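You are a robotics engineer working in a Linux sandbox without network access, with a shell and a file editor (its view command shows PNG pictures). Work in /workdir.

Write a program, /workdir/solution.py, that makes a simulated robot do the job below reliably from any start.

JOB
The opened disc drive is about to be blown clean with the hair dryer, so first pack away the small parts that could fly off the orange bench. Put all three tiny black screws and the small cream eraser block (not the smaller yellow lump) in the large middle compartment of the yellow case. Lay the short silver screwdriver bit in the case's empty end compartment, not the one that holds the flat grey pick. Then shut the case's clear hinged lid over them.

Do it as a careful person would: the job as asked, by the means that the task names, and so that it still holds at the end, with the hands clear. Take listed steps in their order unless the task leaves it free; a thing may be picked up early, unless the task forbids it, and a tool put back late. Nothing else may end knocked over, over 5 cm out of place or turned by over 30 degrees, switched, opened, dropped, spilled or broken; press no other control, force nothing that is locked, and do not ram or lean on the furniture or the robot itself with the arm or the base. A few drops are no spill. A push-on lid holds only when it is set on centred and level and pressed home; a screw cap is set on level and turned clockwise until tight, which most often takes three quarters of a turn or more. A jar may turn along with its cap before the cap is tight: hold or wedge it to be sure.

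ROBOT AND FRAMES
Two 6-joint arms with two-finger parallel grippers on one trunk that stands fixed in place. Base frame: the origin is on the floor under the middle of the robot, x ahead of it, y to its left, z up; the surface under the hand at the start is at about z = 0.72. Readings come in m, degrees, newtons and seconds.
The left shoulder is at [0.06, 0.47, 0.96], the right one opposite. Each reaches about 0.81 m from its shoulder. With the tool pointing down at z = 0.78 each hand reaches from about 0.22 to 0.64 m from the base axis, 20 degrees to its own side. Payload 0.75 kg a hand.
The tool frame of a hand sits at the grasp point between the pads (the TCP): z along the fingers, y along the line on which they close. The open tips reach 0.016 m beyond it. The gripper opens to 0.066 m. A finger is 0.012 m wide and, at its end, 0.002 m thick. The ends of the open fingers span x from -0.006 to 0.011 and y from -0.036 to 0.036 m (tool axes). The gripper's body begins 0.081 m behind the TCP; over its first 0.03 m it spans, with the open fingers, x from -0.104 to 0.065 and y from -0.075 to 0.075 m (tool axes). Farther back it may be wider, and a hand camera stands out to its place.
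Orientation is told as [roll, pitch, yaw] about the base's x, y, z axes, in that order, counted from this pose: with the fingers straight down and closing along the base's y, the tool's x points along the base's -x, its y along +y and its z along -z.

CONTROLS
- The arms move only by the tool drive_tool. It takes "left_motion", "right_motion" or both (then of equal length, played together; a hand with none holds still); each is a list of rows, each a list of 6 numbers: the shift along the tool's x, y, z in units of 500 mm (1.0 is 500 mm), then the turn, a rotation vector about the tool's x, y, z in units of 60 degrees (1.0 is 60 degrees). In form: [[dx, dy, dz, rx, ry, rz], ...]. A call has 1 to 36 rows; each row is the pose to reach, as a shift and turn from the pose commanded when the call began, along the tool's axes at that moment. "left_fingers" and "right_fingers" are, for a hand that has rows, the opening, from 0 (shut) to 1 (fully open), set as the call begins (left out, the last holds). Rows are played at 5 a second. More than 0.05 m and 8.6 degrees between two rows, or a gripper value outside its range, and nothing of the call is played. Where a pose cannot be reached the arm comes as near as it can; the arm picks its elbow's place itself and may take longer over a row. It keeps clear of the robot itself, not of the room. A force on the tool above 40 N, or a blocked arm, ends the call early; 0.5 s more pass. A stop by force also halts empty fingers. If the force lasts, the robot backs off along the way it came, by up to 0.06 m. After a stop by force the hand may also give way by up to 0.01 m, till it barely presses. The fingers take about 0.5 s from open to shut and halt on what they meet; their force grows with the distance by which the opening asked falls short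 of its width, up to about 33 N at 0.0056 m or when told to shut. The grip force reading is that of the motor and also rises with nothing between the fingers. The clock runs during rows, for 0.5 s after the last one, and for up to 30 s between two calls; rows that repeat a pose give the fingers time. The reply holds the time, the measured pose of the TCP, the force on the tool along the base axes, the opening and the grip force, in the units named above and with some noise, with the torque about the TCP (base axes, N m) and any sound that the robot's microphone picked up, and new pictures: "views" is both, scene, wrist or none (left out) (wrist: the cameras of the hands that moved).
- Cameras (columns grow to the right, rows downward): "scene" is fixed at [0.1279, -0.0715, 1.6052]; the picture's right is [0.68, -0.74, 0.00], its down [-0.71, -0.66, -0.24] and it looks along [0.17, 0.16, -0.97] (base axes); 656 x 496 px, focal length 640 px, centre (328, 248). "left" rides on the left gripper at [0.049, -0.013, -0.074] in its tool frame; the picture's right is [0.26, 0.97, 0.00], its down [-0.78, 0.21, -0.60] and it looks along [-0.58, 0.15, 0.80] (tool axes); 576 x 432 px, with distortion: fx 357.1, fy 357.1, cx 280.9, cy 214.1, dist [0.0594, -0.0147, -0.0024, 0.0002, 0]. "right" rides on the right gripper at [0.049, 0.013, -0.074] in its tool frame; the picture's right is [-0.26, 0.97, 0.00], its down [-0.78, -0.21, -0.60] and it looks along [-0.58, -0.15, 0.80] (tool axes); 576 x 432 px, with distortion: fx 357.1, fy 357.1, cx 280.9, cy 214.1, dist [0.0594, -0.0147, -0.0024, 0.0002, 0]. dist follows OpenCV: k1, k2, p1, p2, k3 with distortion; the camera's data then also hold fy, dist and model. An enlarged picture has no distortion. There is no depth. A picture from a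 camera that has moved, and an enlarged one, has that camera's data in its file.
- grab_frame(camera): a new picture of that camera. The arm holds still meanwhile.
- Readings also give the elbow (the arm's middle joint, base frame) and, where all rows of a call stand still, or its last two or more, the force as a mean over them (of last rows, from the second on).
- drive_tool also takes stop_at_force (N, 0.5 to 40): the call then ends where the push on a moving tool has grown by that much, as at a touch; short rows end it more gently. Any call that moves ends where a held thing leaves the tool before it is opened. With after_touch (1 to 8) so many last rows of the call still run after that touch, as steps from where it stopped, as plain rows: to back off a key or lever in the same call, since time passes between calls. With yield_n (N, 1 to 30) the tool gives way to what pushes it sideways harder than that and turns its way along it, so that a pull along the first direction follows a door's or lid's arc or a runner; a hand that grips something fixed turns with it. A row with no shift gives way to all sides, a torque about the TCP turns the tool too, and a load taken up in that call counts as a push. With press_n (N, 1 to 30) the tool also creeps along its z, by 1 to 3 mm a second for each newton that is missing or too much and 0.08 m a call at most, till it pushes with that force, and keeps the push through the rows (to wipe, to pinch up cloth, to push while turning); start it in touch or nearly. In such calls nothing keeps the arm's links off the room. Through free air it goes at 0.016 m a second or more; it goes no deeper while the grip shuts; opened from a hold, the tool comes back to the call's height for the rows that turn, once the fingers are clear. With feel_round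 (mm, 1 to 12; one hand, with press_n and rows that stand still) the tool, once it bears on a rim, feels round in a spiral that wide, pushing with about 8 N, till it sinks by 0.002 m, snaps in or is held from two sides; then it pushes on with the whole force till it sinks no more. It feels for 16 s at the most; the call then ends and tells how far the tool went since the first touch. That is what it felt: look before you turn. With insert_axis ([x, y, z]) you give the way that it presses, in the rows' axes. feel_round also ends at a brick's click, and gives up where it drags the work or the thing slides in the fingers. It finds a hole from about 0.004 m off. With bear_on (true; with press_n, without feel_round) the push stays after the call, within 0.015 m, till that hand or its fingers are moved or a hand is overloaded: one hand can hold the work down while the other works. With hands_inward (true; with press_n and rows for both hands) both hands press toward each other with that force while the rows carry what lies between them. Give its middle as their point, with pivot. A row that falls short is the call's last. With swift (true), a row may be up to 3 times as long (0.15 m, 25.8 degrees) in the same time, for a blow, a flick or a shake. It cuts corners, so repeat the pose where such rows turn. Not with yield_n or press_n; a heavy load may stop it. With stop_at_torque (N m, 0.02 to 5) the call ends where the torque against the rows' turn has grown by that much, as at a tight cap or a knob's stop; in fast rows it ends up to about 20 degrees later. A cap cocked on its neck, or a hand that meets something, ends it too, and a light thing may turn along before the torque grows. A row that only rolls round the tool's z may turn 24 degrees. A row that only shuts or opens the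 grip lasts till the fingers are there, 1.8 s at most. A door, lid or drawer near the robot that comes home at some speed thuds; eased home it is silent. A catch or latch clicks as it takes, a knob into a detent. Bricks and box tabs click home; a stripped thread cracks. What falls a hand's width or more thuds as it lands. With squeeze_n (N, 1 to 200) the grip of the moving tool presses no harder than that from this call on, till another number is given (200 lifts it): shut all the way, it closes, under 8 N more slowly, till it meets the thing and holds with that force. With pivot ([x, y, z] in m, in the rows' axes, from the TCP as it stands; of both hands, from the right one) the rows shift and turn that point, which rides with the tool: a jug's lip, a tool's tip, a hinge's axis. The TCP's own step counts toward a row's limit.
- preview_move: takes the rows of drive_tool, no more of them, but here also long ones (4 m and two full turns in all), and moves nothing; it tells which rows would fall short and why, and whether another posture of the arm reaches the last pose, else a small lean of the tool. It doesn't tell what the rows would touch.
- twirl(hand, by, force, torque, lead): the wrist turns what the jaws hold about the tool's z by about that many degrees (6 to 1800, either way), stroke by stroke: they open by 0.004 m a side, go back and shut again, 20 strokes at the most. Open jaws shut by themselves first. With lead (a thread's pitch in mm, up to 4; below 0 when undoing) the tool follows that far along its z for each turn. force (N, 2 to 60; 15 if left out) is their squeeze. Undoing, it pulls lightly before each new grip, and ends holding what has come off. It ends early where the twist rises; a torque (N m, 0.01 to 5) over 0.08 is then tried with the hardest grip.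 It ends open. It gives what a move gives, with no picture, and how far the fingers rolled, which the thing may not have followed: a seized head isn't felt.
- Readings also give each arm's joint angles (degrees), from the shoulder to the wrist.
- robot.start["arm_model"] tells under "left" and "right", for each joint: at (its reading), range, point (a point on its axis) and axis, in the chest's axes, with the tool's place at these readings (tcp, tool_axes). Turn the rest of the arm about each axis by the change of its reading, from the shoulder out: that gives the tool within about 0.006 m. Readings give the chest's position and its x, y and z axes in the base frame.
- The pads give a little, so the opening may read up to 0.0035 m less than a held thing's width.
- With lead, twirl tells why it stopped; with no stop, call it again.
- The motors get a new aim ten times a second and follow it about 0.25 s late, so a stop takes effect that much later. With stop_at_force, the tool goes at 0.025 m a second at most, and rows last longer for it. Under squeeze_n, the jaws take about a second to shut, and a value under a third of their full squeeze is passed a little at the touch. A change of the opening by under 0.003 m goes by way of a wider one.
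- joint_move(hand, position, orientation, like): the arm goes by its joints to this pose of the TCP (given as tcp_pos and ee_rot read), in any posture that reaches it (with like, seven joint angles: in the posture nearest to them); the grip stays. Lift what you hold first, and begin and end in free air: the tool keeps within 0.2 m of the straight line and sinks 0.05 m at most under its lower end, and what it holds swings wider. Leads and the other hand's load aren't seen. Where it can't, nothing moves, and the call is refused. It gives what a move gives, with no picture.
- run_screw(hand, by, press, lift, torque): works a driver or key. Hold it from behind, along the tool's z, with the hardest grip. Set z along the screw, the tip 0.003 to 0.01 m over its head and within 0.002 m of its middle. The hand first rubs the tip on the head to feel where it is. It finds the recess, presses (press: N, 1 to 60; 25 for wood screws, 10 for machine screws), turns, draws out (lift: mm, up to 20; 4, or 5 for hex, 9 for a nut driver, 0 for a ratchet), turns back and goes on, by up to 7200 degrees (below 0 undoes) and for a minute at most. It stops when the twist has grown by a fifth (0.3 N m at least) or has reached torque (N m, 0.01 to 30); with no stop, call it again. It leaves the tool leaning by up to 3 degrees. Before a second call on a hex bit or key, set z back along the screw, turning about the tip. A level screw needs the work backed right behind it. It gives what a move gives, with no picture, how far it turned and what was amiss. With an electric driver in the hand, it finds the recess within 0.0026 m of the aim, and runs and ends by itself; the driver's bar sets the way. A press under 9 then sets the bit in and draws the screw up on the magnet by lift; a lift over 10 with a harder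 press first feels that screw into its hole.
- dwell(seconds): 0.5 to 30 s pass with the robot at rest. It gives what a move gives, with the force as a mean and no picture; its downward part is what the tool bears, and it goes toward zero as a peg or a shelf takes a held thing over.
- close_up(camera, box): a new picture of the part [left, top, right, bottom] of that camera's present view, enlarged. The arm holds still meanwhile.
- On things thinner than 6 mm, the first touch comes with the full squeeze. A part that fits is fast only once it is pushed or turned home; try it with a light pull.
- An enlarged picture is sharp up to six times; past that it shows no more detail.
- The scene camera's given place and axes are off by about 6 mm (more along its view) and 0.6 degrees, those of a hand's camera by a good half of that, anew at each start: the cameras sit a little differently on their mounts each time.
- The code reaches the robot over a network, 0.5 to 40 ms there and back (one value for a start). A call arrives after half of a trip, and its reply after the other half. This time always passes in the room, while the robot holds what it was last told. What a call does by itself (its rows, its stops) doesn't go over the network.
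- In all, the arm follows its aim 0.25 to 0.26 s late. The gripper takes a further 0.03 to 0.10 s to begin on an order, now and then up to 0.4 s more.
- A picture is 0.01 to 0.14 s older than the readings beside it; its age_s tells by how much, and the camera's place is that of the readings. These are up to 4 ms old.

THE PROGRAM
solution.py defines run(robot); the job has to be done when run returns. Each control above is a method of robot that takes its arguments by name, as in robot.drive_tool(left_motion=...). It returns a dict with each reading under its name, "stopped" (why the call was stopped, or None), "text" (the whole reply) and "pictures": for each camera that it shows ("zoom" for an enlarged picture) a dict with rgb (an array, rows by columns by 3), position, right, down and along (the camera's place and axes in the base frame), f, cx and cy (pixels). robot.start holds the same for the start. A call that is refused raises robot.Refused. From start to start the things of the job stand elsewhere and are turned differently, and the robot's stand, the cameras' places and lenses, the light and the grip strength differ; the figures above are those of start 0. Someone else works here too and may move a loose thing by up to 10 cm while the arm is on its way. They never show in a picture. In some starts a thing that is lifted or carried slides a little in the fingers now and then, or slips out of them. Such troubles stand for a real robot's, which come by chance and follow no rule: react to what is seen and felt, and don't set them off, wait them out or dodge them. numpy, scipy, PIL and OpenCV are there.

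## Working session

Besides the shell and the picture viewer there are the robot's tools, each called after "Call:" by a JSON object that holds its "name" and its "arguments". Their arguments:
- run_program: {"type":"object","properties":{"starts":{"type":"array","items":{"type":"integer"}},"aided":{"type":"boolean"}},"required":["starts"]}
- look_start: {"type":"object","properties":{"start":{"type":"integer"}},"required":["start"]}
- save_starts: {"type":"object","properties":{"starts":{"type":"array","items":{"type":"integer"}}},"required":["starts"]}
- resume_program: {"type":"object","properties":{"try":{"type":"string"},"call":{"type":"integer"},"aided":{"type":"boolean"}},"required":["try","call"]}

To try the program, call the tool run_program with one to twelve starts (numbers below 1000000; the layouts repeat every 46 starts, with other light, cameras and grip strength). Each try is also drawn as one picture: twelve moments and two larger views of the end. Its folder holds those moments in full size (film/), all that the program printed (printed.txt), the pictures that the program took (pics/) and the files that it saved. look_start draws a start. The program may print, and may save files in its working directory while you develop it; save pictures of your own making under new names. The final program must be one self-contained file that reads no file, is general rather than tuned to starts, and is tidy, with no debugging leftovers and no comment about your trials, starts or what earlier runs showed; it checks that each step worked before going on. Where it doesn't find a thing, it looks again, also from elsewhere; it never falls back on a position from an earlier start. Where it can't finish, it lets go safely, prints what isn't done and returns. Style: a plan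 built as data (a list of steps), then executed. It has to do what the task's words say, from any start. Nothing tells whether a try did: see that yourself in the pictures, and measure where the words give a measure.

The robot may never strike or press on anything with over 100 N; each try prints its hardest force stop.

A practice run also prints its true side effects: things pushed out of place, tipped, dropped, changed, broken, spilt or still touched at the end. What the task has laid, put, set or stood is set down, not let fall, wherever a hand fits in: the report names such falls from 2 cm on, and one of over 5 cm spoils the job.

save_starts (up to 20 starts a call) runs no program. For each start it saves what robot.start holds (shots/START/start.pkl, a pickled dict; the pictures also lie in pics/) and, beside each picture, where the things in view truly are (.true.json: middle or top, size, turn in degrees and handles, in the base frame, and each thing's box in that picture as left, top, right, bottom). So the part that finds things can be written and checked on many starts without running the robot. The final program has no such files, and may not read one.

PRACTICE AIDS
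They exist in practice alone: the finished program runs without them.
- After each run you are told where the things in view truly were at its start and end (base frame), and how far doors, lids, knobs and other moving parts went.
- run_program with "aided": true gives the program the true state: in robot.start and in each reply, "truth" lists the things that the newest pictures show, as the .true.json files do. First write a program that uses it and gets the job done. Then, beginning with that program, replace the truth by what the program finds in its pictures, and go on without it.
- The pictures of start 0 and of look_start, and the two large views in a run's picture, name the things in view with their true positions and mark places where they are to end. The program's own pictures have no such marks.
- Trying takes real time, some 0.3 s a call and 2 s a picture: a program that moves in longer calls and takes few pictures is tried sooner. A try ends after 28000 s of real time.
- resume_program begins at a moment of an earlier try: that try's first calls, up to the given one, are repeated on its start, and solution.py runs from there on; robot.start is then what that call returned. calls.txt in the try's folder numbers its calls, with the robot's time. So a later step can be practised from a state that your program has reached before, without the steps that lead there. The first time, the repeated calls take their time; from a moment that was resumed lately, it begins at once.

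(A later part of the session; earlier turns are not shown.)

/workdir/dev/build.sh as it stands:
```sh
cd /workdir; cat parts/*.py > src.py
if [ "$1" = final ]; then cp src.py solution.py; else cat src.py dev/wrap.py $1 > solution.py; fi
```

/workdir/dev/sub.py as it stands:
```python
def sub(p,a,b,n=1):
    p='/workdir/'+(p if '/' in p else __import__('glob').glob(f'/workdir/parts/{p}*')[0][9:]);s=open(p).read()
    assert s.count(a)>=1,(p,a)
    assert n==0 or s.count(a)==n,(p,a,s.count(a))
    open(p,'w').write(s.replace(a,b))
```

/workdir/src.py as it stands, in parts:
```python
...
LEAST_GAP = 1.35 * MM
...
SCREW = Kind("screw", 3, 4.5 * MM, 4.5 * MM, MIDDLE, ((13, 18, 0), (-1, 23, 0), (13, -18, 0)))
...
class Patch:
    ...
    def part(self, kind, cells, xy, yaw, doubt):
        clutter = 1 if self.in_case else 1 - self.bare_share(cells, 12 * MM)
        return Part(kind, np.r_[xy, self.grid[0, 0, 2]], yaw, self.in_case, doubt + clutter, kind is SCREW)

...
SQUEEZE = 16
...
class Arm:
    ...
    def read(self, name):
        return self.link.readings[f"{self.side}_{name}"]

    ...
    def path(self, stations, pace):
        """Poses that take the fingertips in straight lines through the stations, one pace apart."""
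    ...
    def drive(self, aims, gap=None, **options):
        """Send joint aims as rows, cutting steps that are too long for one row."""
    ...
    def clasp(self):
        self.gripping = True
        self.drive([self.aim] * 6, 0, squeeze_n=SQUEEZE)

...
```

```bash
cd /workdir; python - 061 <<'EOF'
import sys
src=open('dev/t_g21.py').read().split('for up in')[0]; exec(src)
for v in 'BCD':
  for name,sel in (('flat',lambda d:abs(d['pitch'])<=15),('pitched',lambda d:abs(d['pitch'])>15)):
    r=[d for d in R if d['v']==v and sel(d)]; ok=[d for d in r if d['ok']]
    print(v,name,len(r),'fail',len(r)-len(ok),'n',np.median([len(d['seq']) for d in ok]),'after',np.percentile([d['after'][1] for d in ok] or [0],[0,25,50,100]))
for d in R:
    if not d['ok'] or d['why']: print(d['v'],d['run'],d['k'],d['pitch'],d['across'],len(d['seq']),d['seq'][-1:],d['why'][:30],d['after'],'moved',d.get('moved'))
EOF
grep -c thud runs/061*/dev.txt
```

```text
B flat 59 fail 3 n 1.0 after [ 7.9   10.375 11.    15.2  ]
B pitched 16 fail 5 n 1.0 after [ 3.  12.1 13.2 14.9]
C flat 52 fail 12 n 3.0 after [ 3.3    4.475  5.75  31.2  ]
C pitched 8 fail 5 n 3.0 after [ 5.2  5.8  6.4 33.1]
D flat 53 fail 25 n 8.0 after [1.7 2.6 3.4 7.5]
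D pitched 13 fail 9 n 6.0 after [1.7  1.85 2.15 3.1 ]
C 131 370 0 180 3 [(2.7, 2.7, 0.0)]  (2.7, 0.0) moved 16
C 131 433 0 180 3 [(2.7, 4.2, 1.7)] left None moved 3
C 131 465 0 345 3 [(2.7, 4.2, 1.7)] left None moved 2
D 131 552 40 30 14 [(2.7, 3.4, 0.1)] nothing None moved 2
D 131 609 40 15 14 [(2.7, 2.8, 0.0)] nothing None moved 12
C 131 714 0 180 3 [(2.7, 3.8, 2.3)] left None moved 4
D 131 783 0 0 14 [(2.7, 2.1, 0.0)] nothing None moved 6
B 131 841 40 45 1 [(1.35, 0.8, 0.0)]  (0.8, 0.0) moved 15
C 131 879 35 60 3 [(2.7, 2.0, 0.0)]  (2.0, 0.1) moved 35
D 131 946 -25 0 14 [(2.7, 2.5, 0.1)] nothing None moved 22
C 131 1006 20 15 3 [(2.7, 3.2, 0.2)]  (3.2, 0.1) moved 11
B 131 1046 20 195 1 [(1.35, 1.3, 0.1)]  (1.4, 0.0) moved 6
D 131 1120 0 0 10 [(3.23, 3.4, 4.1)] left None moved 3
D 131 1301 15 180 14 [(2.7, 2.7, 0.1)] nothing None moved 9
D 131 1380 -15 0 14 [(2.7, 2.2, 0.0)] nothing None moved 17
D 131 1467 0 0 14 [(2.7, 1.8, 0.0)] nothing None moved 36
C 140 362 35 315 2 [(5.0, 6.0, 0.1)] : the force on the tool passed None moved 1
D 140 393 35 330 14 [(2.7, 2.2, 0.1)] nothing None moved 7
D 140 623 0 180 14 [(2.7, 3.4, 0.0)] nothing None moved 139
D 140 710 20 45 12 [(2.97, 3.4, 2.6)]  (2.6, 0.0) moved 8
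C 140 766 -15 60 3 [(2.7, 2.2, 0.9)]  (1.9, 0.2) moved 30
B 140 806 40 315 1 [(1.35, 2.2, 3.1)]  (1.2, 0.1) moved 16
D 140 953 20 15 5 [(3.9, 3.6, 2.8)]  (2.9, 0.0) moved 7
D 140 1057 20 15 7 [(3.63, 3.4, 2.3)]  (2.9, 0.0) moved 10
D 140 1205 -20 0 14 [(2.7, 3.4, 0.0)] nothing None moved 20
D 140 1419 25 180 10 [(3.23, 3.6, 2.8)]  (2.9, 0.0) moved 47
B 140 1472 40 135 1 [(1.35, 1.9, 0.5)]  (1.9, 0.0) moved 55
B 140 1506 20 165 1 [(1.35, 1.0, 0.0)]  (1.0, 0.0) moved None
B 142 78 0 180 1 [(1.35, 3.7, 7.8)] left None moved 9
C 142 268 0 180 3 [(2.7, 2.6, 0.3)]  (2.4, 0.0) moved 12
D 142 331 10 180 14 [(2.7, 3.0, 1.8)] nothing None moved 18
D 142 575 0 180 9 [(3.37, 3.8, 2.8)]  (2.9, 0.1) moved 5
D 142 715 0 180 7 [(3.63, 3.8, 2.4)]  (3.2, 0.0) moved 32
C 142 759 0 0 3 [(2.7, 4.5, 2.3)] left None moved 7
D 142 789 0 0 14 [(2.7, 1.4, 0.2)] nothing None moved 17
C 142 933 20 15 3 [(2.7, 3.8, 2.0)]  (3.2, 0.1) moved 1
D 142 995 15 195 7 [(3.63, 3.8, 3.6)] left None moved 5
B 142 1167 0 180 1 [(1.35, 4.2, 2.1)] d): the force on the tool pass None moved 2
C 142 1264 0 180 2 [(5.0, 6.1, 0.1)] d): the force on the tool pass None moved 1
C 142 1382 15 195 3 [(2.7, 3.4, 3.4)]  (2.6, 0.1) moved 2
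D 142 1446 -15 345 14 [(2.7, 1.8, 0.0)] nothing None moved 7
D 143 162 0 180 10 [(3.23, 3.0, 2.2)]  (2.2, 0.0) moved 18
D 143 303 0 0 14 [(2.7, 1.8, 0.1)] nothing None moved 18
D 147 326 -5 345 9 [(3.37, 4.1, 0.1)] left None moved 5
D 147 468 0 180 6 [(3.77, 3.1, 30.7)] left None moved 6
C 147 521 0 180 3 [(2.7, 4.1, 1.1)] left None moved 4
D 147 979 0 180 5 [(3.9, 4.8, 7.1)] left None moved 2
C 147 1046 0 180 3 [(2.7, 2.9, 0.0)]  (2.9, 0.1) moved 29
D 147 1083 0 180 14 [(2.7, 3.2, 0.2)] nothing None moved 23
D 147 1402 5 180 14 [(2.7, 3.7, 0.0)] nothing None moved 12
D 156 219 0 0 14 [(2.7, 1.7, 0.1)] nothing None moved 19
D 156 544 0 180 14 [(2.7, 6.1, 0.1)] nothing None moved 7
B 156 611 0 180 1 [(1.35, 1.9, 0.1)] : the force on the tool passed None moved 2
D 156 664 0 15 14 [(2.7, 2.7, 0.0)] nothing None moved 149
C 156 987 25 210 3 [(2.7, 2.1, 0.0)]  (2.1, 0.0) moved 148
C 156 1065 0 180 3 [(2.7, 4.6, 4.1)]  (2.1, 0.0) moved 5
D 156 1165 0 0 10 [(3.23, 4.0, 3.9)] left None moved 2
D 156 1210 0 180 6 [(3.77, 4.0, 3.1)] left None moved 0
D 156 1265 0 0 8 [(3.5, 4.7, 1.3)] left None moved 2
runs/061_start131/dev.txt:0
runs/061_start140/dev.txt:0
runs/061_start142/dev.txt:0
runs/061_start143/dev.txt:0
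runs/061_start147/dev.txt:0
runs/061_start156/dev.txt:0
```

```bash
cd /workdir; python - <<'EOF'
import sys; sys.path.insert(0,'dev')
from sub import sub
sub('50','''    def clasp(self):
        self.gripping = True
        self.drive([self.aim] * 6, 0, squeeze_n=SQUEEZE)
''','''    def clasp(self, gap, squeeze):
        """Close in one go, with the fingertips still on the surface."""
        self.gripping = True
        self.drive([self.aim] * 6, gap, squeeze_n=squeeze)
''')
sub('50','SQUEEZE = 16\n','HALF_SQUEEZE, ANY_SQUEEZE = 16, 200\n')
sub('50','squeeze_n=200','squeeze_n=ANY_SQUEEZE')
sub('70','''        else:
            arm.clasp()
''','''        elif part.kind is SCREW:
            arm.clasp(LEAST_GAP, ANY_SQUEEZE)
        else:
            arm.clasp(0, HALF_SQUEEZE)
''')
EOF
cp -r parts dev/parts_062; bash dev/build.sh; awk 'length>120' src.py; python -m pyflakes src.py 2>&1 | head
```

```text
python3.13: No module named pyflakes
```

Call:
{"name": "run_program", "arguments": {"starts": [162,163,164,165,166,185,186,187,192,195,325,347]}}

```text
start 162: the program ran to its end; ended at 393 s after 290 calls; force stops 0; side effects: none; picture: runs/062_start162/film.png
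truly, at the start (base frame, m): screw case middle well top [0.425, -0.122, 0.723], turned -90.0 degrees; laptop screw middle [0.481, 0.079, 0.723], turned -139.0 degrees; eraser middle [0.484, -0.029, 0.723], turned 146.0 degrees; driver bit middle [0.412, 0.088, 0.723], turned -157.0 degrees; screw case near well top [0.383, -0.122, 0.723], turned -90.0 degrees; clear case lid middle [0.43, -0.176, 0.774], turned to 110.0 degrees (shut 0.0, open 180.0); test lead middle [0.557, 0.275, 0.73]; red meter plug middle [0.601, 0.266, 0.758], turned -102.0 degrees; screw case middle [0.43, -0.12, 0.729], turned -90.0 degrees; network plug middle [0.553, 0.306, 0.724], turned -137.0 degrees; prying pick middle [0.474, -0.105, 0.724], turned -90.0 degrees; zero knob middle [0.654, 0.258, 0.755], turned to -0.0 degrees (shut -90.0, open 90.0); range dial middle [0.637, 0.302, 0.756], turned to -0.0 degrees (shut 0.0, open 330.0); hair dryer cord middle [0.543, -0.303, 0.726]; black meter plug middle [0.618, 0.346, 0.758], turned -102.0 degrees; test lead middle [0.657, 0.314, 0.748]
truly, at the end (base frame, m): screw case middle well top [0.424, -0.121, 0.723], turned -90.0 degrees; laptop screw middle [0.441, -0.094, 0.725], turned -27.0 degrees; eraser middle [0.417, -0.139, 0.726], turned 0.0 degrees; driver bit middle [0.384, -0.124, 0.726], turned -88.0 degrees; screw case near well top [0.382, -0.121, 0.723], turned -90.0 degrees; clear case lid middle [0.429, -0.12, 0.739], turned to -0.0 degrees (shut 0.0, open 180.0); hair dryer cord middle [0.543, -0.303, 0.726]; network plug middle [0.553, 0.306, 0.724], turned -137.0 degrees; phone plug middle [0.57, 0.467, 0.726], turned 98.0 degrees; test lead middle [0.557, 0.275, 0.73]; white network cable middle [0.598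, 0.432, 0.736]; screw case middle [0.429, -0.12, 0.729], turned -90.0 degrees; white usb lead middle [0.601, 0.429, 0.734]; black meter plug middle [0.618, 0.346, 0.758], turned -102.0 degrees; red meter plug middle [0.601, 0.266, 0.758], turned -102.0 degrees; usb plug middle [0.611, 0.442, 0.731], turned 88.0 degrees
truly, parts that move: clear case lid turns from 0 (shut) to 180 (open) degrees: 110 at the start, -0 to 110.1 on the way, -0 at the end; zero knob turns from -90 (shut) to 90 (open) degrees: -0 at the start, -0 to -0 on the way, -0 at the end; range dial turns from 0 (shut) to 330 (open) degrees: -0 at the start, -0 to -0 on the way, -0 at the end; near memory clip turns from 0 (shut) to 4 (open) degrees: 0 at the start, 0 to 0 on the way, 0 at the end; black laptop lid turns from 0 (shut) to 125 (open) degrees: -0 at the start, -0 to -0 on the way, -0 at the end; far memory clip turns from 0 (shut) to 4 (open) degrees: 0 at the start, 0 to 0 on the way, 0 at the end; laser sled slides from 0 (shut) to 16 (open) mm: 0 at the start, 0 to 0 on the way, 0 at the end; drive spindle turns from 0 (shut) to 360 (open) degrees: -0 at the start, -0 to -0 on the way, -0 at the end
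The screws, the eraser and the bit are packed and the lid is shut.

start 163: the program ran to its end; ended at 407 s after 296 calls; force stops 0; side effects: none; picture: runs/062_start163/film.png
truly, at the start (base frame, m): screw case middle well top [0.457, 0.003, 0.723], turned -45.0 degrees; eraser middle [0.367, 0.139, 0.723], turned 33.0 degrees; driver bit middle [0.367, -0.08, 0.723], turned -175.0 degrees; screw case near well top [0.428, -0.027, 0.723], turned -45.0 degrees; clear case lid middle [0.499, -0.032, 0.774], turned to 110.0 degrees (shut 0.0, open 180.0); prying pick middle [0.48, 0.049, 0.724], turned -45.0 degrees; near memory clip middle [0.604, 0.198, 0.748], turned to 0.0 degrees (shut 0.0, open 4.0); laser sled middle [0.565, 0.333, 0.76], slid to 0.0 (shut 0.0, open 0.016); screw case middle [0.46, 0.007, 0.729], turned -45.0 degrees; red meter plug middle [0.307, 0.401, 0.758], turned -57.0 degrees; memory module middle [0.623, 0.227, 0.746], turned -40.0 degrees; drive spindle middle [0.602, 0.324, 0.76], turned to -0.0 degrees (shut 0.0, open 360.0); opened laptop middle [0.612, 0.231, 0.74], turned -40.0 degrees; disc tray middle [0.592, 0.339, 0.756], slid to 0.0 (shut 0.0, open 0.095); black laptop lid middle [0.611, 0.23, 0.723], turned to -0.0 degrees (shut 0.0, open 125.0); disc drive middle [0.603, 0.323, 0.758], turned -56.0 degrees
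truly, at the end (base frame, m): screw case middle well top [0.454, 0.002, 0.723], turned -45.0 degrees; eraser middle [0.435, -0.007, 0.726], turned 134.0 degrees; driver bit middle [0.427, -0.026, 0.726], turned -45.0 degrees; screw case near well top [0.424, -0.027, 0.723], turned -45.0 degrees; clear case lid middle [0.457, 0.006, 0.739], turned to -0.0 degrees (shut 0.0, open 180.0); red meter plug middle [0.307, 0.401, 0.758], turned -57.0 degrees; range dial middle [0.307, 0.452, 0.756], turned to -0.0 degrees (shut 0.0, open 330.0); black meter plug middle [0.263, 0.47, 0.758], turned -57.0 degrees; zero knob middle [0.351, 0.433, 0.755], turned to -0.0 degrees (shut -90.0, open 90.0); test lead middle [0.313, 0.475, 0.748]; test lead middle [0.27, 0.377, 0.73]; network plug middle [0.245, 0.395, 0.724], turned -92.0 degrees; multimeter middle [0.339, 0.471, 0.737], turned -57.0 degrees; white usb lead middle [0.192, 0.516, 0.734]; white network cable middle [0.187, 0.516, 0.736]; usb plug middle [0.19, 0.533, 0.731], turned 133.0 degrees
truly, parts that move: clear case lid turns from 0 (shut) to 180 (open) degrees: 110 at the start, -0 to 110.2 on the way, -0 at the end; near memory clip turns from 0 (shut) to 4 (open) degrees: 0 at the start, 0 to 0 on the way, 0 at the end; laser sled slides from 0 (shut) to 16 (open) mm: 0 at the start, 0 to 0 on the way, 0 at the end; drive spindle turns from 0 (shut) to 360 (open) degrees: -0 at the start, -0 to -0 on the way, -0 at the end; disc tray slides from 0 (shut) to 95 (open) mm: 0 at the start, 0 to 0 on the way, 0 at the end; black laptop lid turns from 0 (shut) to 125 (open) degrees: -0 at the start, -0 to -0 on the way, -0 at the end; range dial turns from 0 (shut) to 330 (open) degrees: -0 at the start, -0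 to -0 on the way, -0 at the end; zero knob turns from -90 (shut) to 90 (open) degrees: -0 at the start, -0 to -0 on the way, -0 at the end
The screws, the eraser and the bit are packed and the lid is shut.

start 164: the program ran to its end; ended at 464 s after 331 calls; force stops 0; side effects: none; picture: runs/062_start164/film.png
truly, at the start (base frame, m): laptop screw middle [0.407, 0.119, 0.723], turned 133.0 degrees; screw case middle well top [0.475, -0.072, 0.723], turned -90.0 degrees; eraser middle [0.499, 0.005, 0.723], turned -111.0 degrees; driver bit middle [0.322, -0.04, 0.723], turned -34.0 degrees; screw case near well top [0.433, -0.072, 0.723], turned -90.0 degrees; clear case lid middle [0.48, -0.126, 0.774], turned to 110.0 degrees (shut 0.0, open 180.0); hair dryer cord middle [0.593, -0.253, 0.726]; screw case middle [0.48, -0.07, 0.729], turned -90.0 degrees; prying pick middle [0.524, -0.055, 0.724], turned -90.0 degrees; mains tester middle [0.723, -0.211, 0.727], turned 5.0 degrees; flat screwdriver middle [0.765, -0.221, 0.729], turned 12.0 degrees; test lead middle [0.607, 0.325, 0.73]; rosin lump middle [0.692, -0.443, 0.744], turned -90.0 degrees; red meter plug middle [0.651, 0.316, 0.758], turned -102.0 degrees; network plug middle [0.603, 0.356, 0.724], turned -137.0 degrees; near memory clip middle [0.717, -0.038, 0.748], turned to 0.0 degrees (shut 0.0, open 4.0)
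truly, at the end (base frame, m): laptop screw middle [0.494, -0.058, 0.726], turned 103.0 degrees; screw case middle well top [0.471, -0.071, 0.723], turned -90.0 degrees; eraser middle [0.452, -0.066, 0.726], turned -86.0 degrees; driver bit middle [0.437, -0.07, 0.726], turned 89.0 degrees; screw case near well top [0.43, -0.071, 0.723], turned -90.0 degrees; clear case lid middle [0.476, -0.07, 0.739], turned to -0.0 degrees (shut 0.0, open 180.0); floor fan vanes middle [0.284, -0.664, 0.99], turned to 0.0 degrees (shut 0.0, open 180.0); network plug middle [0.603, 0.356, 0.724], turned -137.0 degrees; test lead middle [0.607, 0.325, 0.73]; hair dryer cord middle [0.593, -0.253, 0.726]; red meter plug middle [0.651, 0.316, 0.758], turned -102.0 degrees; phone plug middle [0.62, 0.518, 0.726], turned 98.0 degrees; black meter plug middle [0.668, 0.396, 0.758], turned -102.0 degrees; white network cable middle [0.647, 0.482, 0.736]
truly, parts that move: clear case lid turns from 0 (shut) to 180 (open) degrees: 110 at the start, -0 to 110.1 on the way, -0 at the end; near memory clip turns from 0 (shut) to 4 (open) degrees: 0 at the start, 0 to 0 on the way, 0 at the end; silver laptop lid turns from 0 (shut) to 130 (open) degrees: -0 at the start, -0 to -0 on the way, -0 at the end; black laptop lid turns from 0 (shut) to 125 (open) degrees: -0 at the start, -0 to -0 on the way, -0 at the end; far memory clip turns from 0 (shut) to 4 (open) degrees: 0 at the start, 0 to 0 on the way, 0 at the end; laser sled slides from 0 (shut) to 16 (open) mm: 0 at the start, 0 to 0 on the way, 0 at the end; zero knob turns from -90 (shut) to 90 (open) degrees: -0 at the start, -0 to -0 on the way, -0 at the end; range dial turns from 0 (shut) to 330 (open) degrees: -0 at the start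, -0 to -0 on the way, -0 at the end
Could not put the eraser in the middle compartment at this attempt: the eraser is not properly in the fingers.
The screws, the eraser and the bit are packed and the lid is shut.

start 165: the program ran to its end; ended at 378 s after 281 calls; force stops 0; side effects: none; picture: runs/062_start165/film.png
truly, at the start (base frame, m): screw case middle well top [0.422, 0.038, 0.723], turned -45.0 degrees; eraser middle [0.352, 0.177, 0.723], turned 162.0 degrees; driver bit middle [0.339, -0.054, 0.723], turned 96.0 degrees; screw case near well top [0.392, 0.009, 0.723], turned -45.0 degrees; clear case lid middle [0.464, 0.003, 0.774], turned to 110.0 degrees (shut 0.0, open 180.0); screw case middle [0.424, 0.043, 0.729], turned -45.0 degrees; near memory clip middle [0.569, 0.233, 0.748], turned to 0.0 degrees (shut 0.0, open 4.0); prying pick middle [0.445, 0.084, 0.724], turned -45.0 degrees; memory module middle [0.588, 0.263, 0.746], turned -40.0 degrees; opened laptop middle [0.576, 0.267, 0.74], turned -40.0 degrees; black laptop lid middle [0.576, 0.266, 0.723], turned to -0.0 degrees (shut 0.0, open 125.0); drive spindle middle [0.567, 0.36, 0.76], turned to -0.0 degrees (shut 0.0, open 360.0); disc drive middle [0.568, 0.358, 0.758], turned -56.0 degrees; disc tray middle [0.557, 0.374, 0.756], slid to 0.0 (shut 0.0, open 0.095); far memory clip middle [0.614, 0.286, 0.748], turned to 0.0 degrees (shut 0.0, open 4.0); hair dryer cord middle [0.634, -0.007, 0.726]
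truly, at the end (base frame, m): screw case middle well top [0.421, 0.036, 0.723], turned -45.0 degrees; eraser middle [0.427, 0.02, 0.726], turned -135.0 degrees; driver bit middle [0.395, 0.007, 0.726], turned 135.0 degrees; screw case near well top [0.392, 0.007, 0.723], turned -45.0 degrees; clear case lid middle [0.424, 0.04, 0.739], turned to -0.0 degrees (shut 0.0, open 180.0); red meter plug middle [0.272, 0.436, 0.758], turned -57.0 degrees; range dial middle [0.272, 0.488, 0.756], turned to -0.0 degrees (shut 0.0, open 330.0); test lead middle [0.235, 0.412, 0.73]; test lead middle [0.278, 0.51, 0.748]; network plug middle [0.21, 0.43, 0.724], turned -92.0 degrees; multimeter middle [0.304, 0.506, 0.737], turned -57.0 degrees; white network cable middle [0.152, 0.552, 0.736]; microphone plug middle [0.396, 0.585, 0.729], turned -83.0 degrees; laser sled middle [0.53, 0.368, 0.76], slid to 0.0 (shut 0.0, open 0.016); disc tray middle [0.557, 0.374, 0.756], slid to 0.0 (shut 0.0, open 0.095); drive spindle middle [0.567, 0.36, 0.76], turned to -0.0 degrees (shut 0.0, open 360.0)
truly, parts that move: clear case lid turns from 0 (shut) to 180 (open) degrees: 110 at the start, -0 to 110.1 on the way, -0 at the end; near memory clip turns from 0 (shut) to 4 (open) degrees: 0 at the start, 0 to 0 on the way, 0 at the end; black laptop lid turns from 0 (shut) to 125 (open) degrees: -0 at the start, -0 to -0 on the way, -0 at the end; drive spindle turns from 0 (shut) to 360 (open) degrees: -0 at the start, -0 to -0 on the way, -0 at the end; disc tray slides from 0 (shut) to 95 (open) mm: 0 at the start, 0 to 0 on the way, 0 at the end; far memory clip turns from 0 (shut) to 4 (open) degrees: 0 at the start, 0 to 0 on the way, 0 at the end; zero knob turns from -90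 (shut) to 90 (open) degrees: -0 at the start, -0 to -0 on the way, -0 at the end; range dial turns from 0 (shut) to 330 (open) degrees: -0 at the start, -0 to -0 on the way, -0 at the end
The screws, the eraser and the bit are packed and the lid is shut.

start 166: the program ran to its end; ended at 421 s after 318 calls; force stops 0; side effects: none; picture: runs/062_start166/film.png
truly, at the start (base frame, m): screw case middle well top [0.375, -0.072, 0.723], turned -90.0 degrees; eraser middle [0.444, 0.156, 0.723], turned -87.0 degrees; driver bit middle [0.232, 0.074, 0.723], turned 79.0 degrees; screw case near well top [0.333, -0.072, 0.723], turned -90.0 degrees; clear case lid middle [0.38, -0.126, 0.774], turned to 110.0 degrees (shut 0.0, open 180.0); hair dryer cord middle [0.493, -0.253, 0.726]; screw case middle [0.38, -0.07, 0.729], turned -90.0 degrees; prying pick middle [0.424, -0.055, 0.724], turned -90.0 degrees; red meter plug middle [0.551, 0.316, 0.758], turned -102.0 degrees; test lead middle [0.507, 0.325, 0.73]; mains tester middle [0.623, -0.211, 0.727], turned 5.0 degrees; flat screwdriver middle [0.665, -0.221, 0.729], turned 12.0 degrees; network plug middle [0.503, 0.356, 0.724], turned -137.0 degrees; zero knob middle [0.604, 0.308, 0.755], turned to -0.0 degrees (shut -90.0, open 90.0); range dial middle [0.587, 0.352, 0.756], turned to -0.0 degrees (shut 0.0, open 330.0); near memory clip middle [0.617, -0.038, 0.748], turned to 0.0 degrees (shut 0.0, open 4.0)
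truly, at the end (base frame, m): screw case middle well top [0.369, -0.071, 0.723], turned -90.0 degrees; eraser middle [0.365, -0.09, 0.726], turned 0.0 degrees; driver bit middle [0.321, -0.07, 0.726], turned 88.0 degrees; screw case near well top [0.328, -0.071, 0.723], turned -90.0 degrees; clear case lid middle [0.374, -0.07, 0.739], turned to -0.0 degrees (shut 0.0, open 180.0); network plug middle [0.503, 0.356, 0.724], turned -137.0 degrees; test lead middle [0.507, 0.325, 0.73]; hair dryer cord middle [0.493, -0.253, 0.726]; red meter plug middle [0.551, 0.316, 0.758], turned -102.0 degrees; phone plug middle [0.52, 0.518, 0.726], turned 98.0 degrees; white network cable middle [0.547, 0.482, 0.736]; white usb lead middle [0.551, 0.479, 0.734]; range dial middle [0.587, 0.352, 0.756], turned to -0.0 degrees (shut 0.0, open 330.0); charger cable middle [0.551, 0.529, 0.726]; rosin lump middle [0.592, -0.443, 0.744], turned -90.0 degrees; test lead middle [0.607, 0.364, 0.748]
truly, parts that move: clear case lid turns from 0 (shut) to 180 (open) degrees: 110 at the start, -0 to 110.1 on the way, -0 at the end; zero knob turns from -90 (shut) to 90 (open) degrees: -0 at the start, -0 to -0 on the way, -0 at the end; range dial turns from 0 (shut) to 330 (open) degrees: -0 at the start, -0 to -0 on the way, -0 at the end; near memory clip turns from 0 (shut) to 4 (open) degrees: 0 at the start, 0 to 0 on the way, 0 at the end; black laptop lid turns from 0 (shut) to 125 (open) degrees: -0 at the start, -0 to -0 on the way, -0 at the end; laser sled slides from 0 (shut) to 16 (open) mm: 0 at the start, 0 to 0 on the way, 0 at the end; drive spindle turns from 0 (shut) to 360 (open) degrees: -0 at the start, -0 to -0 on the way, -0 at the end; disc tray slides from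 0 (shut) to 95 (open) mm: 0 at the start, 0 to 0 on the way, 0 at the end
The screws, the eraser and the bit are packed and the lid is shut.

start 185: the program ran to its end; ended at 389 s after 273 calls; force stops 0; side effects: none; picture: runs/062_start185/film.png
truly, at the start (base frame, m): screw case middle well top [0.475, -0.072, 0.723], turned -90.0 degrees; laptop screw middle [0.474, -0.009, 0.723], turned 174.0 degrees; laptop screw middle [0.43, -0.153, 0.723], turned -70.0 degrees; eraser middle [0.549, 0.126, 0.723], turned -89.0 degrees; driver bit middle [0.369, -0.043, 0.723], turned -61.0 degrees; screw case near well top [0.433, -0.072, 0.723], turned -90.0 degrees; clear case lid middle [0.48, -0.126, 0.774], turned to 110.0 degrees (shut 0.0, open 180.0); screw case middle [0.48, -0.07, 0.729], turned -90.0 degrees; prying pick middle [0.524, -0.055, 0.724], turned -90.0 degrees; hair dryer cord middle [0.593, -0.253, 0.726]; test lead middle [0.607, 0.325, 0.73]; red meter plug middle [0.651, 0.316, 0.758], turned -102.0 degrees; network plug middle [0.603, 0.356, 0.724], turned -137.0 degrees; zero knob middle [0.704, 0.308, 0.755], turned to -0.0 degrees (shut -90.0, open 90.0); range dial middle [0.687, 0.352, 0.756], turned to -0.0 degrees (shut 0.0, open 330.0); black meter plug middle [0.668, 0.396, 0.758], turned -102.0 degrees
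truly, at the end (base frame, m): screw case middle well top [0.472, -0.072, 0.723], turned -90.0 degrees; laptop screw middle [0.48, -0.052, 0.725], turned -153.0 degrees; eraser middle [0.466, -0.091, 0.726], turned -178.0 degrees; driver bit middle [0.428, -0.072, 0.726], turned -90.0 degrees; screw case near well top [0.43, -0.072, 0.723], turned -90.0 degrees; clear case lid middle [0.477, -0.071, 0.739], turned to -0.0 degrees (shut 0.0, open 180.0); floor fan vanes middle [0.283, -0.664, 0.99], turned to 0.0 degrees (shut 0.0, open 180.0); network plug middle [0.603, 0.356, 0.724], turned -137.0 degrees; test lead middle [0.607, 0.325, 0.73]; hair dryer cord middle [0.593, -0.253, 0.726]; red meter plug middle [0.651, 0.316, 0.758], turned -102.0 degrees; phone plug middle [0.62, 0.517, 0.726], turned 98.0 degrees; black meter plug middle [0.668, 0.396, 0.758], turned -102.0 degrees
truly, parts that move: clear case lid turns from 0 (shut) to 180 (open) degrees: 110 at the start, -0 to 110.1 on the way, -0 at the end; zero knob turns from -90 (shut) to 90 (open) degrees: -0 at the start, -0 to -0 on the way, -0 at the end; range dial turns from 0 (shut) to 330 (open) degrees: -0 at the start, -0 to -0 on the way, -0 at the end; near memory clip turns from 0 (shut) to 4 (open) degrees: 0 at the start, 0 to 0 on the way, 0 at the end; black laptop lid turns from 0 (shut) to 125 (open) degrees: -0 at the start, -0 to -0 on the way, -0 at the end; far memory clip turns from 0 (shut) to 4 (open) degrees: 0 at the start, 0 to 0 on the way, 0 at the end; laser sled slides from 0 (shut) to 16 (open) mm: 0 at the start, 0 to 0 on the way, 0 at the end; floor fan vanes turns from 0 (shut) to 180 (open) degrees: 0 at the start, 0 to 0 on the way, 0 at the end
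The screws, the eraser and the bit are packed and the lid is shut.

start 186: the program ran to its end; ended at 398 s after 307 calls; force stops 0; side effects: none; picture: runs/062_start186/film.png
truly, at the start (base frame, m): screw case middle well top [0.457, 0.002, 0.723], turned -45.0 degrees; eraser middle [0.351, 0.151, 0.723], turned 111.0 degrees; driver bit middle [0.374, 0.019, 0.723], turned 41.0 degrees; screw case near well top [0.428, -0.027, 0.723], turned -45.0 degrees; clear case lid middle [0.499, -0.033, 0.774], turned to 110.0 degrees (shut 0.0, open 180.0); prying pick middle [0.48, 0.048, 0.724], turned -45.0 degrees; screw case middle [0.46, 0.007, 0.729], turned -45.0 degrees; near memory clip middle [0.604, 0.198, 0.748], turned to 0.0 degrees (shut 0.0, open 4.0); laser sled middle [0.565, 0.333, 0.76], slid to 0.0 (shut 0.0, open 0.016); memory module middle [0.623, 0.227, 0.746], turned -40.0 degrees; opened laptop middle [0.612, 0.231, 0.74], turned -40.0 degrees; black laptop lid middle [0.611, 0.23, 0.723], turned to -0.0 degrees (shut 0.0, open 125.0); test lead middle [0.27, 0.377, 0.73]; drive spindle middle [0.602, 0.324, 0.76], turned to -0.0 degrees (shut 0.0, open 360.0); disc drive middle [0.603, 0.323, 0.758], turned -56.0 degrees; disc tray middle [0.593, 0.339, 0.756], slid to 0.0 (shut 0.0, open 0.095)
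truly, at the end (base frame, m): screw case middle well top [0.453, -0.003, 0.723], turned -46.0 degrees; eraser middle [0.462, -0.02, 0.726], turned 45.0 degrees; driver bit middle [0.422, -0.035, 0.726], turned 134.0 degrees; screw case near well top [0.423, -0.032, 0.723], turned -46.0 degrees; clear case lid middle [0.456, 0.001, 0.739], turned to -0.0 degrees (shut 0.0, open 180.0); range dial middle [0.307, 0.452, 0.756], turned to -0.0 degrees (shut 0.0, open 330.0); zero knob middle [0.351, 0.433, 0.755], turned to -0.0 degrees (shut -90.0, open 90.0); test lead middle [0.313, 0.475, 0.748]; test lead middle [0.27, 0.377, 0.73]; multimeter middle [0.34, 0.471, 0.737], turned -57.0 degrees; network plug middle [0.245, 0.395, 0.724], turned -92.0 degrees; phone plug middle [0.282, 0.529, 0.723], turned -40.0 degrees; white usb lead middle [0.192, 0.516, 0.734]; white network cable middle [0.187, 0.516, 0.736]; test probe middle [0.313, 0.557, 0.733], turned 39.0 degrees; phone plug middle [0.292, 0.548, 0.726], turned -153.0 degrees
truly, parts that move: clear case lid turns from 0 (shut) to 180 (open) degrees: 110 at the start, -0 to 110.1 on the way, -0 at the end; near memory clip turns from 0 (shut) to 4 (open) degrees: 0 at the start, 0 to 0 on the way, 0 at the end; laser sled slides from 0 (shut) to 16 (open) mm: 0 at the start, 0 to 0 on the way, 0 at the end; black laptop lid turns from 0 (shut) to 125 (open) degrees: -0 at the start, -0 to -0 on the way, -0 at the end; drive spindle turns from 0 (shut) to 360 (open) degrees: -0 at the start, -0 to -0 on the way, -0 at the end; disc tray slides from 0 (shut) to 95 (open) mm: 0 at the start, 0 to 0 on the way, 0 at the end; range dial turns from 0 (shut) to 330 (open) degrees: -0 at the start, -0 to -0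 on the way, -0 at the end; zero knob turns from -90 (shut) to 90 (open) degrees: -0 at the start, -0 to -0 on the way, -0 at the end
The screws, the eraser and the bit are packed and the lid is shut.

start 187: the program ran to its end; ended at 401 s after 287 calls; force stops 0; side effects: none; picture: runs/062_start187/film.png
truly, at the start (base frame, m): screw case middle well top [0.457, 0.073, 0.723], turned -45.0 degrees; laptop screw middle [0.484, 0.014, 0.723], turned 162.0 degrees; eraser middle [0.298, 0.185, 0.723], turned -64.0 degrees; driver bit middle [0.322, 0.015, 0.723], turned -136.0 degrees; screw case near well top [0.428, 0.044, 0.723], turned -45.0 degrees; clear case lid middle [0.499, 0.038, 0.774], turned to 110.0 degrees (shut 0.0, open 180.0); near memory clip middle [0.604, 0.268, 0.748], turned to 0.0 degrees (shut 0.0, open 4.0); prying pick middle [0.48, 0.119, 0.724], turned -45.0 degrees; memory module middle [0.623, 0.298, 0.746], turned -40.0 degrees; opened laptop middle [0.612, 0.302, 0.74], turned -40.0 degrees; screw case middle [0.46, 0.078, 0.729], turned -45.0 degrees; black laptop lid middle [0.611, 0.301, 0.723], turned to -0.0 degrees (shut 0.0, open 125.0); drive spindle middle [0.602, 0.395, 0.76], turned to -0.0 degrees (shut 0.0, open 360.0); disc drive middle [0.603, 0.393, 0.758], turned -56.0 degrees; disc tray middle [0.593, 0.409, 0.756], slid to 0.0 (shut 0.0, open 0.095); far memory clip middle [0.649, 0.322, 0.748], turned to 0.0 degrees (shut 0.0, open 4.0)
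truly, at the end (base frame, m): screw case middle well top [0.458, 0.072, 0.723], turned -45.0 degrees; eraser middle [0.466, 0.057, 0.726], turned 45.0 degrees; driver bit middle [0.429, 0.043, 0.726], turned -42.0 degrees; screw case near well top [0.429, 0.042, 0.723], turned -45.0 degrees; clear case lid middle [0.461, 0.076, 0.739], turned to -0.0 degrees (shut 0.0, open 180.0); red meter plug middle [0.307, 0.472, 0.758], turned -57.0 degrees; test lead middle [0.27, 0.447, 0.73]; zero knob middle [0.351, 0.504, 0.755], turned to -0.0 degrees (shut -90.0, open 90.0); test lead middle [0.313, 0.545, 0.748]; multimeter middle [0.34, 0.541, 0.737], turned -57.0 degrees; disc tray middle [0.593, 0.409, 0.756], slid to 0.0 (shut 0.0, open 0.095); drive spindle middle [0.602, 0.395, 0.76], turned to -0.0 degrees (shut 0.0, open 360.0); disc drive middle [0.603, 0.393, 0.758], turned -56.0 degrees; near memory clip middle [0.604, 0.268, 0.748], turned to 0.0 degrees (shut 0.0, open 4.0); prying pick middle [0.481, 0.119, 0.724], turned -45.0 degrees; memory module middle [0.623, 0.298, 0.746], turned -40.0 degrees
truly, parts that move: clear case lid turns from 0 (shut) to 180 (open) degrees: 110 at the start, -0 to 110.1 on the way, -0 at the end; near memory clip turns from 0 (shut) to 4 (open) degrees: 0 at the start, 0 to 0 on the way, 0 at the end; black laptop lid turns from 0 (shut) to 125 (open) degrees: -0 at the start, -0 to -0 on the way, -0 at the end; drive spindle turns from 0 (shut) to 360 (open) degrees: -0 at the start, -0 to -0 on the way, -0 at the end; disc tray slides from 0 (shut) to 95 (open) mm: 0 at the start, 0 to 0 on the way, 0 at the end; far memory clip turns from 0 (shut) to 4 (open) degrees: 0 at the start, 0 to 0 on the way, 0 at the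 end; zero knob turns from -90 (shut) to 90 (open) degrees: -0 at the start, -0 to -0 on the way, -0 at the end
The screws, the eraser and the bit are packed and the lid is shut.

start 192: the program ran to its end; ended at 459 s after 336 calls; force stops 0; side effects: none; picture: runs/062_start192/film.png
truly, at the start (base frame, m): laptop screw middle [0.459, 0.055, 0.723], turned 11.0 degrees; screw case middle well top [0.475, -0.072, 0.723], turned -90.0 degrees; laptop screw middle [0.391, 0.188, 0.723], turned 22.0 degrees; laptop screw middle [0.473, -0.151, 0.723], turned 68.0 degrees; eraser middle [0.509, 0.108, 0.723], turned -162.0 degrees; driver bit middle [0.371, -0.003, 0.723], turned -22.0 degrees; screw case near well top [0.433, -0.072, 0.723], turned -90.0 degrees; clear case lid middle [0.48, -0.126, 0.774], turned to 110.0 degrees (shut 0.0, open 180.0); screw case middle [0.48, -0.07, 0.729], turned -90.0 degrees; prying pick middle [0.524, -0.055, 0.724], turned -90.0 degrees; hair dryer cord middle [0.593, -0.253, 0.726]; test lead middle [0.607, 0.325, 0.73]; red meter plug middle [0.651, 0.316, 0.758], turned -102.0 degrees; network plug middle [0.603, 0.356, 0.724], turned -137.0 degrees; mains tester middle [0.722, -0.211, 0.727], turned 5.0 degrees; flat screwdriver middle [0.765, -0.221, 0.729], turned 11.0 degrees
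truly, at the end (base frame, m): laptop screw middle [0.48, -0.042, 0.726], turned 31.0 degrees; screw case middle well top [0.475, -0.069, 0.723], turned -90.0 degrees; laptop screw middle [0.495, -0.058, 0.725], turned -5.0 degrees; eraser middle [0.454, -0.062, 0.726], turned 86.0 degrees; driver bit middle [0.434, -0.07, 0.726], turned 91.0 degrees; screw case near well top [0.433, -0.069, 0.723], turned -90.0 degrees; clear case lid middle [0.48, -0.068, 0.739], turned to -0.0 degrees (shut 0.0, open 180.0); floor fan vanes middle [0.283, -0.664, 0.99], turned to 0.0 degrees (shut 0.0, open 180.0); network plug middle [0.603, 0.356, 0.724], turned -137.0 degrees; test lead middle [0.607, 0.325, 0.73]; hair dryer cord middle [0.593, -0.253, 0.726]; red meter plug middle [0.651, 0.316, 0.758], turned -102.0 degrees; phone plug middle [0.62, 0.517, 0.726], turned 98.0 degrees; black meter plug middle [0.668, 0.396, 0.758], turned -102.0 degrees; white network cable middle [0.648, 0.482, 0.736]; white usb lead middle [0.651, 0.479, 0.734]
truly, parts that move: clear case lid turns from 0 (shut) to 180 (open) degrees: 110 at the start, -0 to 110.2 on the way, -0 at the end; near memory clip turns from 0 (shut) to 4 (open) degrees: 0 at the start, 0 to 0 on the way, 0 at the end; floor fan vanes turns from 0 (shut) to 180 (open) degrees: 0 at the start, 0 to 0 on the way, 0 at the end; black laptop lid turns from 0 (shut) to 125 (open) degrees: -0 at the start, -0 to -0 on the way, -0 at the end; far memory clip turns from 0 (shut) to 4 (open) degrees: 0 at the start, 0 to 0 on the way, 0 at the end; zero knob turns from -90 (shut) to 90 (open) degrees: -0 at the start, -0 to -0 on the way, -0 at the end; range dial turns from 0 (shut) to 330 (open) degrees: -0 at the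 start, -0 to -0 on the way, -0 at the end; laser sled slides from 0 (shut) to 16 (open) mm: 0 at the start, 0 to 0 on the way, 0 at the end
Could not put the eraser in the middle compartment at this attempt: the eraser does not go into its compartment.
The screws, the eraser and the bit are packed and the lid is shut.

start 195: the program ran to its end; ended at 408 s after 293 calls; force stops 0; side effects: none; picture: runs/062_start195/film.png
truly, at the start (base frame, m): screw case middle well top [0.475, -0.072, 0.723], turned -90.0 degrees; eraser middle [0.43, 0.124, 0.723], turned 30.0 degrees; driver bit middle [0.45, 0.079, 0.723], turned 126.0 degrees; screw case near well top [0.433, -0.072, 0.723], turned -90.0 degrees; clear case lid middle [0.48, -0.126, 0.774], turned to 110.0 degrees (shut 0.0, open 180.0); screw case middle [0.48, -0.07, 0.729], turned -90.0 degrees; prying pick middle [0.524, -0.055, 0.724], turned -90.0 degrees; hair dryer cord middle [0.593, -0.253, 0.726]; mains tester middle [0.722, -0.211, 0.727], turned 5.0 degrees; flat screwdriver middle [0.765, -0.221, 0.729], turned 11.0 degrees; near memory clip middle [0.717, -0.038, 0.748], turned to 0.0 degrees (shut 0.0, open 4.0); test lead middle [0.607, 0.325, 0.73]
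truly, at the end (base frame, m): screw case middle well top [0.475, -0.072, 0.723], turned -90.0 degrees; eraser middle [0.469, -0.095, 0.726], turned 174.0 degrees; driver bit middle [0.439, -0.068, 0.726], turned 90.0 degrees; screw case near well top [0.433, -0.072, 0.723], turned -90.0 degrees; clear case lid middle [0.48, -0.071, 0.739], turned to -0.0 degrees (shut 0.0, open 180.0); floor fan vanes middle [0.283, -0.664, 0.99], turned to 0.0 degrees (shut 0.0, open 180.0); network plug middle [0.603, 0.356, 0.724], turned -137.0 degrees; test lead middle [0.607, 0.325, 0.73]; hair dryer cord middle [0.593, -0.253, 0.726]; phone plug middle [0.62, 0.517, 0.726], turned 98.0 degrees; red meter plug middle [0.651, 0.316, 0.758], turned -102.0 degrees; black meter plug middle [0.668, 0.396, 0.758], turned -102.0 degrees; white network cable middle [0.648, 0.482, 0.736]
truly, parts that move: clear case lid turns from 0 (shut) to 180 (open) degrees: 110 at the start, -0 to 110.1 on the way, -0 at the end; near memory clip turns from 0 (shut) to 4 (open) degrees: 0 at the start, 0 to 0 on the way, 0 at the end; black laptop lid turns from 0 (shut) to 125 (open) degrees: -0 at the start, -0 to -0 on the way, -0 at the end; far memory clip turns from 0 (shut) to 4 (open) degrees: 0 at the start, 0 to 0 on the way, 0 at the end; laser sled slides from 0 (shut) to 16 (open) mm: 0 at the start, 0 to 0 on the way, 0 at the end; drive spindle turns from 0 (shut) to 360 (open) degrees: -0 at the start, -0 to -0 on the way, -0 at the end; silver laptop lid turns from 0 (shut) to 130 (open) degrees: -0 at the start, -0 to -0 on the way, -0 at the end; tweezer arm turns from 0 (shut) to 3 (open) degrees: -0 at the start, -0 to -0 on the way, -0 at the end
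The screws, the eraser and the bit are packed and the lid is shut.

start 325: the program ran to its end; ended at 413 s after 299 calls; force stops 0; side effects: none; picture: runs/062_start325/film.png
truly, at the start (base frame, m): laptop screw middle [0.373, 0.136, 0.723], turned 147.0 degrees; screw case middle well top [0.457, 0.073, 0.723], turned -45.0 degrees; laptop screw middle [0.484, 0.014, 0.723], turned 162.0 degrees; eraser middle [0.298, 0.185, 0.723], turned -64.0 degrees; driver bit middle [0.322, 0.015, 0.723], turned -136.0 degrees; screw case near well top [0.428, 0.044, 0.723], turned -45.0 degrees; clear case lid middle [0.499, 0.038, 0.774], turned to 110.0 degrees (shut 0.0, open 180.0); screw case middle [0.46, 0.078, 0.729], turned -45.0 degrees; prying pick middle [0.48, 0.119, 0.724], turned -45.0 degrees; near memory clip middle [0.604, 0.268, 0.748], turned to 0.0 degrees (shut 0.0, open 4.0); hair dryer cord middle [0.669, 0.028, 0.726]; laser sled middle [0.565, 0.403, 0.76], slid to 0.0 (shut 0.0, open 0.016); memory module middle [0.623, 0.298, 0.746], turned -40.0 degrees; opened laptop middle [0.612, 0.302, 0.74], turned -40.0 degrees; test lead middle [0.27, 0.447, 0.73]; black laptop lid middle [0.611, 0.301, 0.723], turned to -0.0 degrees (shut 0.0, open 125.0)
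truly, at the end (base frame, m): laptop screw middle [0.454, 0.102, 0.726], turned 45.0 degrees; screw case middle well top [0.455, 0.074, 0.723], turned -45.0 degrees; laptop screw middle [0.487, 0.078, 0.726], turned 74.0 degrees; eraser middle [0.463, 0.058, 0.726], turned -134.0 degrees; driver bit middle [0.425, 0.047, 0.726], turned -45.0 degrees; screw case near well top [0.425, 0.045, 0.723], turned -45.0 degrees; clear case lid middle [0.458, 0.078, 0.739], turned to -0.0 degrees (shut 0.0, open 180.0); red meter plug middle [0.307, 0.472, 0.758], turned -57.0 degrees; test lead middle [0.27, 0.447, 0.73]; range dial middle [0.307, 0.523, 0.756], turned to -0.0 degrees (shut 0.0, open 330.0); black meter plug middle [0.263, 0.541, 0.758], turned -57.0 degrees; network plug middle [0.245, 0.466, 0.724], turned -92.0 degrees; zero knob middle [0.351, 0.504, 0.755], turned to -0.0 degrees (shut -90.0, open 90.0); test lead middle [0.313, 0.545, 0.748]; multimeter middle [0.34, 0.541, 0.737], turned -57.0 degrees; white usb lead middle [0.192, 0.587, 0.734]
truly, parts that move: clear case lid turns from 0 (shut) to 180 (open) degrees: 110 at the start, -0 to 110.1 on the way, -0 at the end; near memory clip turns from 0 (shut) to 4 (open) degrees: 0 at the start, 0 to 0 on the way, 0 at the end; laser sled slides from 0 (shut) to 16 (open) mm: 0 at the start, 0 to 0 on the way, 0 at the end; black laptop lid turns from 0 (shut) to 125 (open) degrees: -0 at the start, -0 to -0 on the way, -0 at the end; range dial turns from 0 (shut) to 330 (open) degrees: -0 at the start, -0 to -0 on the way, -0 at the end; zero knob turns from -90 (shut) to 90 (open) degrees: -0 at the start, -0 to -0 on the way, -0 at the end; far memory clip turns from 0 (shut) to 4 (open) degrees: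 0 at the start, 0 to 0 on the way, 0 at the end; drive spindle turns from 0 (shut) to 360 (open) degrees: -0 at the start, -0 to -0 on the way, -0 at the end
Could not put the eraser in the middle compartment at this attempt: the eraser is not where it was seen.
The screws, the eraser and the bit are packed and the lid is shut.

start 347: the program ran to its end; ended at 488 s after 358 calls; force stops 0; side effects: none; picture: runs/062_start347/film.png
truly, at the start (base frame, m): screw case middle well top [0.457, 0.002, 0.723], turned -45.0 degrees; laptop screw middle [0.474, -0.056, 0.723], turned 143.0 degrees; eraser middle [0.367, 0.139, 0.723], turned 32.0 degrees; driver bit middle [0.367, -0.08, 0.723], turned -175.0 degrees; screw case near well top [0.428, -0.027, 0.723], turned -45.0 degrees; clear case lid middle [0.499, -0.033, 0.774], turned to 110.0 degrees (shut 0.0, open 180.0); prying pick middle [0.48, 0.048, 0.724], turned -45.0 degrees; screw case middle [0.46, 0.007, 0.729], turned -45.0 degrees; near memory clip middle [0.604, 0.198, 0.748], turned to 0.0 degrees (shut 0.0, open 4.0); laser sled middle [0.565, 0.333, 0.76], slid to 0.0 (shut 0.0, open 0.016); memory module middle [0.623, 0.227, 0.746], turned -40.0 degrees; opened laptop middle [0.612, 0.231, 0.74], turned -40.0 degrees; red meter plug middle [0.307, 0.401, 0.758], turned -57.0 degrees; black laptop lid middle [0.611, 0.23, 0.723], turned to -0.0 degrees (shut 0.0, open 125.0); drive spindle middle [0.602, 0.324, 0.76], turned to -0.0 degrees (shut 0.0, open 360.0); test lead middle [0.27, 0.377, 0.73]
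truly, at the end (base frame, m): screw case middle well top [0.452, 0.003, 0.723], turned -45.0 degrees; laptop screw middle [0.47, 0.006, 0.725], turned -14.0 degrees; eraser middle [0.438, -0.01, 0.726], turned 135.0 degrees; driver bit middle [0.425, -0.024, 0.726], turned -44.0 degrees; screw case near well top [0.422, -0.026, 0.723], turned -45.0 degrees; clear case lid middle [0.455, 0.007, 0.739], turned to -0.0 degrees (shut 0.0, open 180.0); red meter plug middle [0.307, 0.401, 0.758], turned -57.0 degrees; range dial middle [0.307, 0.452, 0.756], turned to -0.0 degrees (shut 0.0, open 330.0); black meter plug middle [0.263, 0.47, 0.758], turned -57.0 degrees; zero knob middle [0.351, 0.433, 0.755], turned to -0.0 degrees (shut -90.0, open 90.0); test lead middle [0.313, 0.475, 0.748]; test lead middle [0.27, 0.377, 0.73]; network plug middle [0.245, 0.395, 0.724], turned -92.0 degrees; multimeter middle [0.34, 0.471, 0.737], turned -57.0 degrees; white usb lead middle [0.192, 0.516, 0.734]; white network cable middle [0.187, 0.516, 0.736]
truly, parts that move: clear case lid turns from 0 (shut) to 180 (open) degrees: 110 at the start, -0 to 110.5 on the way, -0 at the end; near memory clip turns from 0 (shut) to 4 (open) degrees: 0 at the start, 0 to 0 on the way, 0 at the end; laser sled slides from 0 (shut) to 16 (open) mm: 0 at the start, 0 to 0 on the way, 0 at the end; black laptop lid turns from 0 (shut) to 125 (open) degrees: -0 at the start, -0 to -0 on the way, -0 at the end; drive spindle turns from 0 (shut) to 360 (open) degrees: -0 at the start, -0 to -0 on the way, -0 at the end; range dial turns from 0 (shut) to 330 (open) degrees: -0 at the start, -0 to -0 on the way, -0 at the end; zero knob turns from -90 (shut) to 90 (open) degrees: -0 at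 the start, -0 to -0 on the way, -0 at the end; far memory clip turns from 0 (shut) to 4 (open) degrees: 0 at the start, 0 to 0 on the way, 0 at the end
Could not put the third screw in the middle compartment at this attempt: the right fingers feel nothing between them.
The screws, the eraser and the bit are packed and the lid is shut.
```

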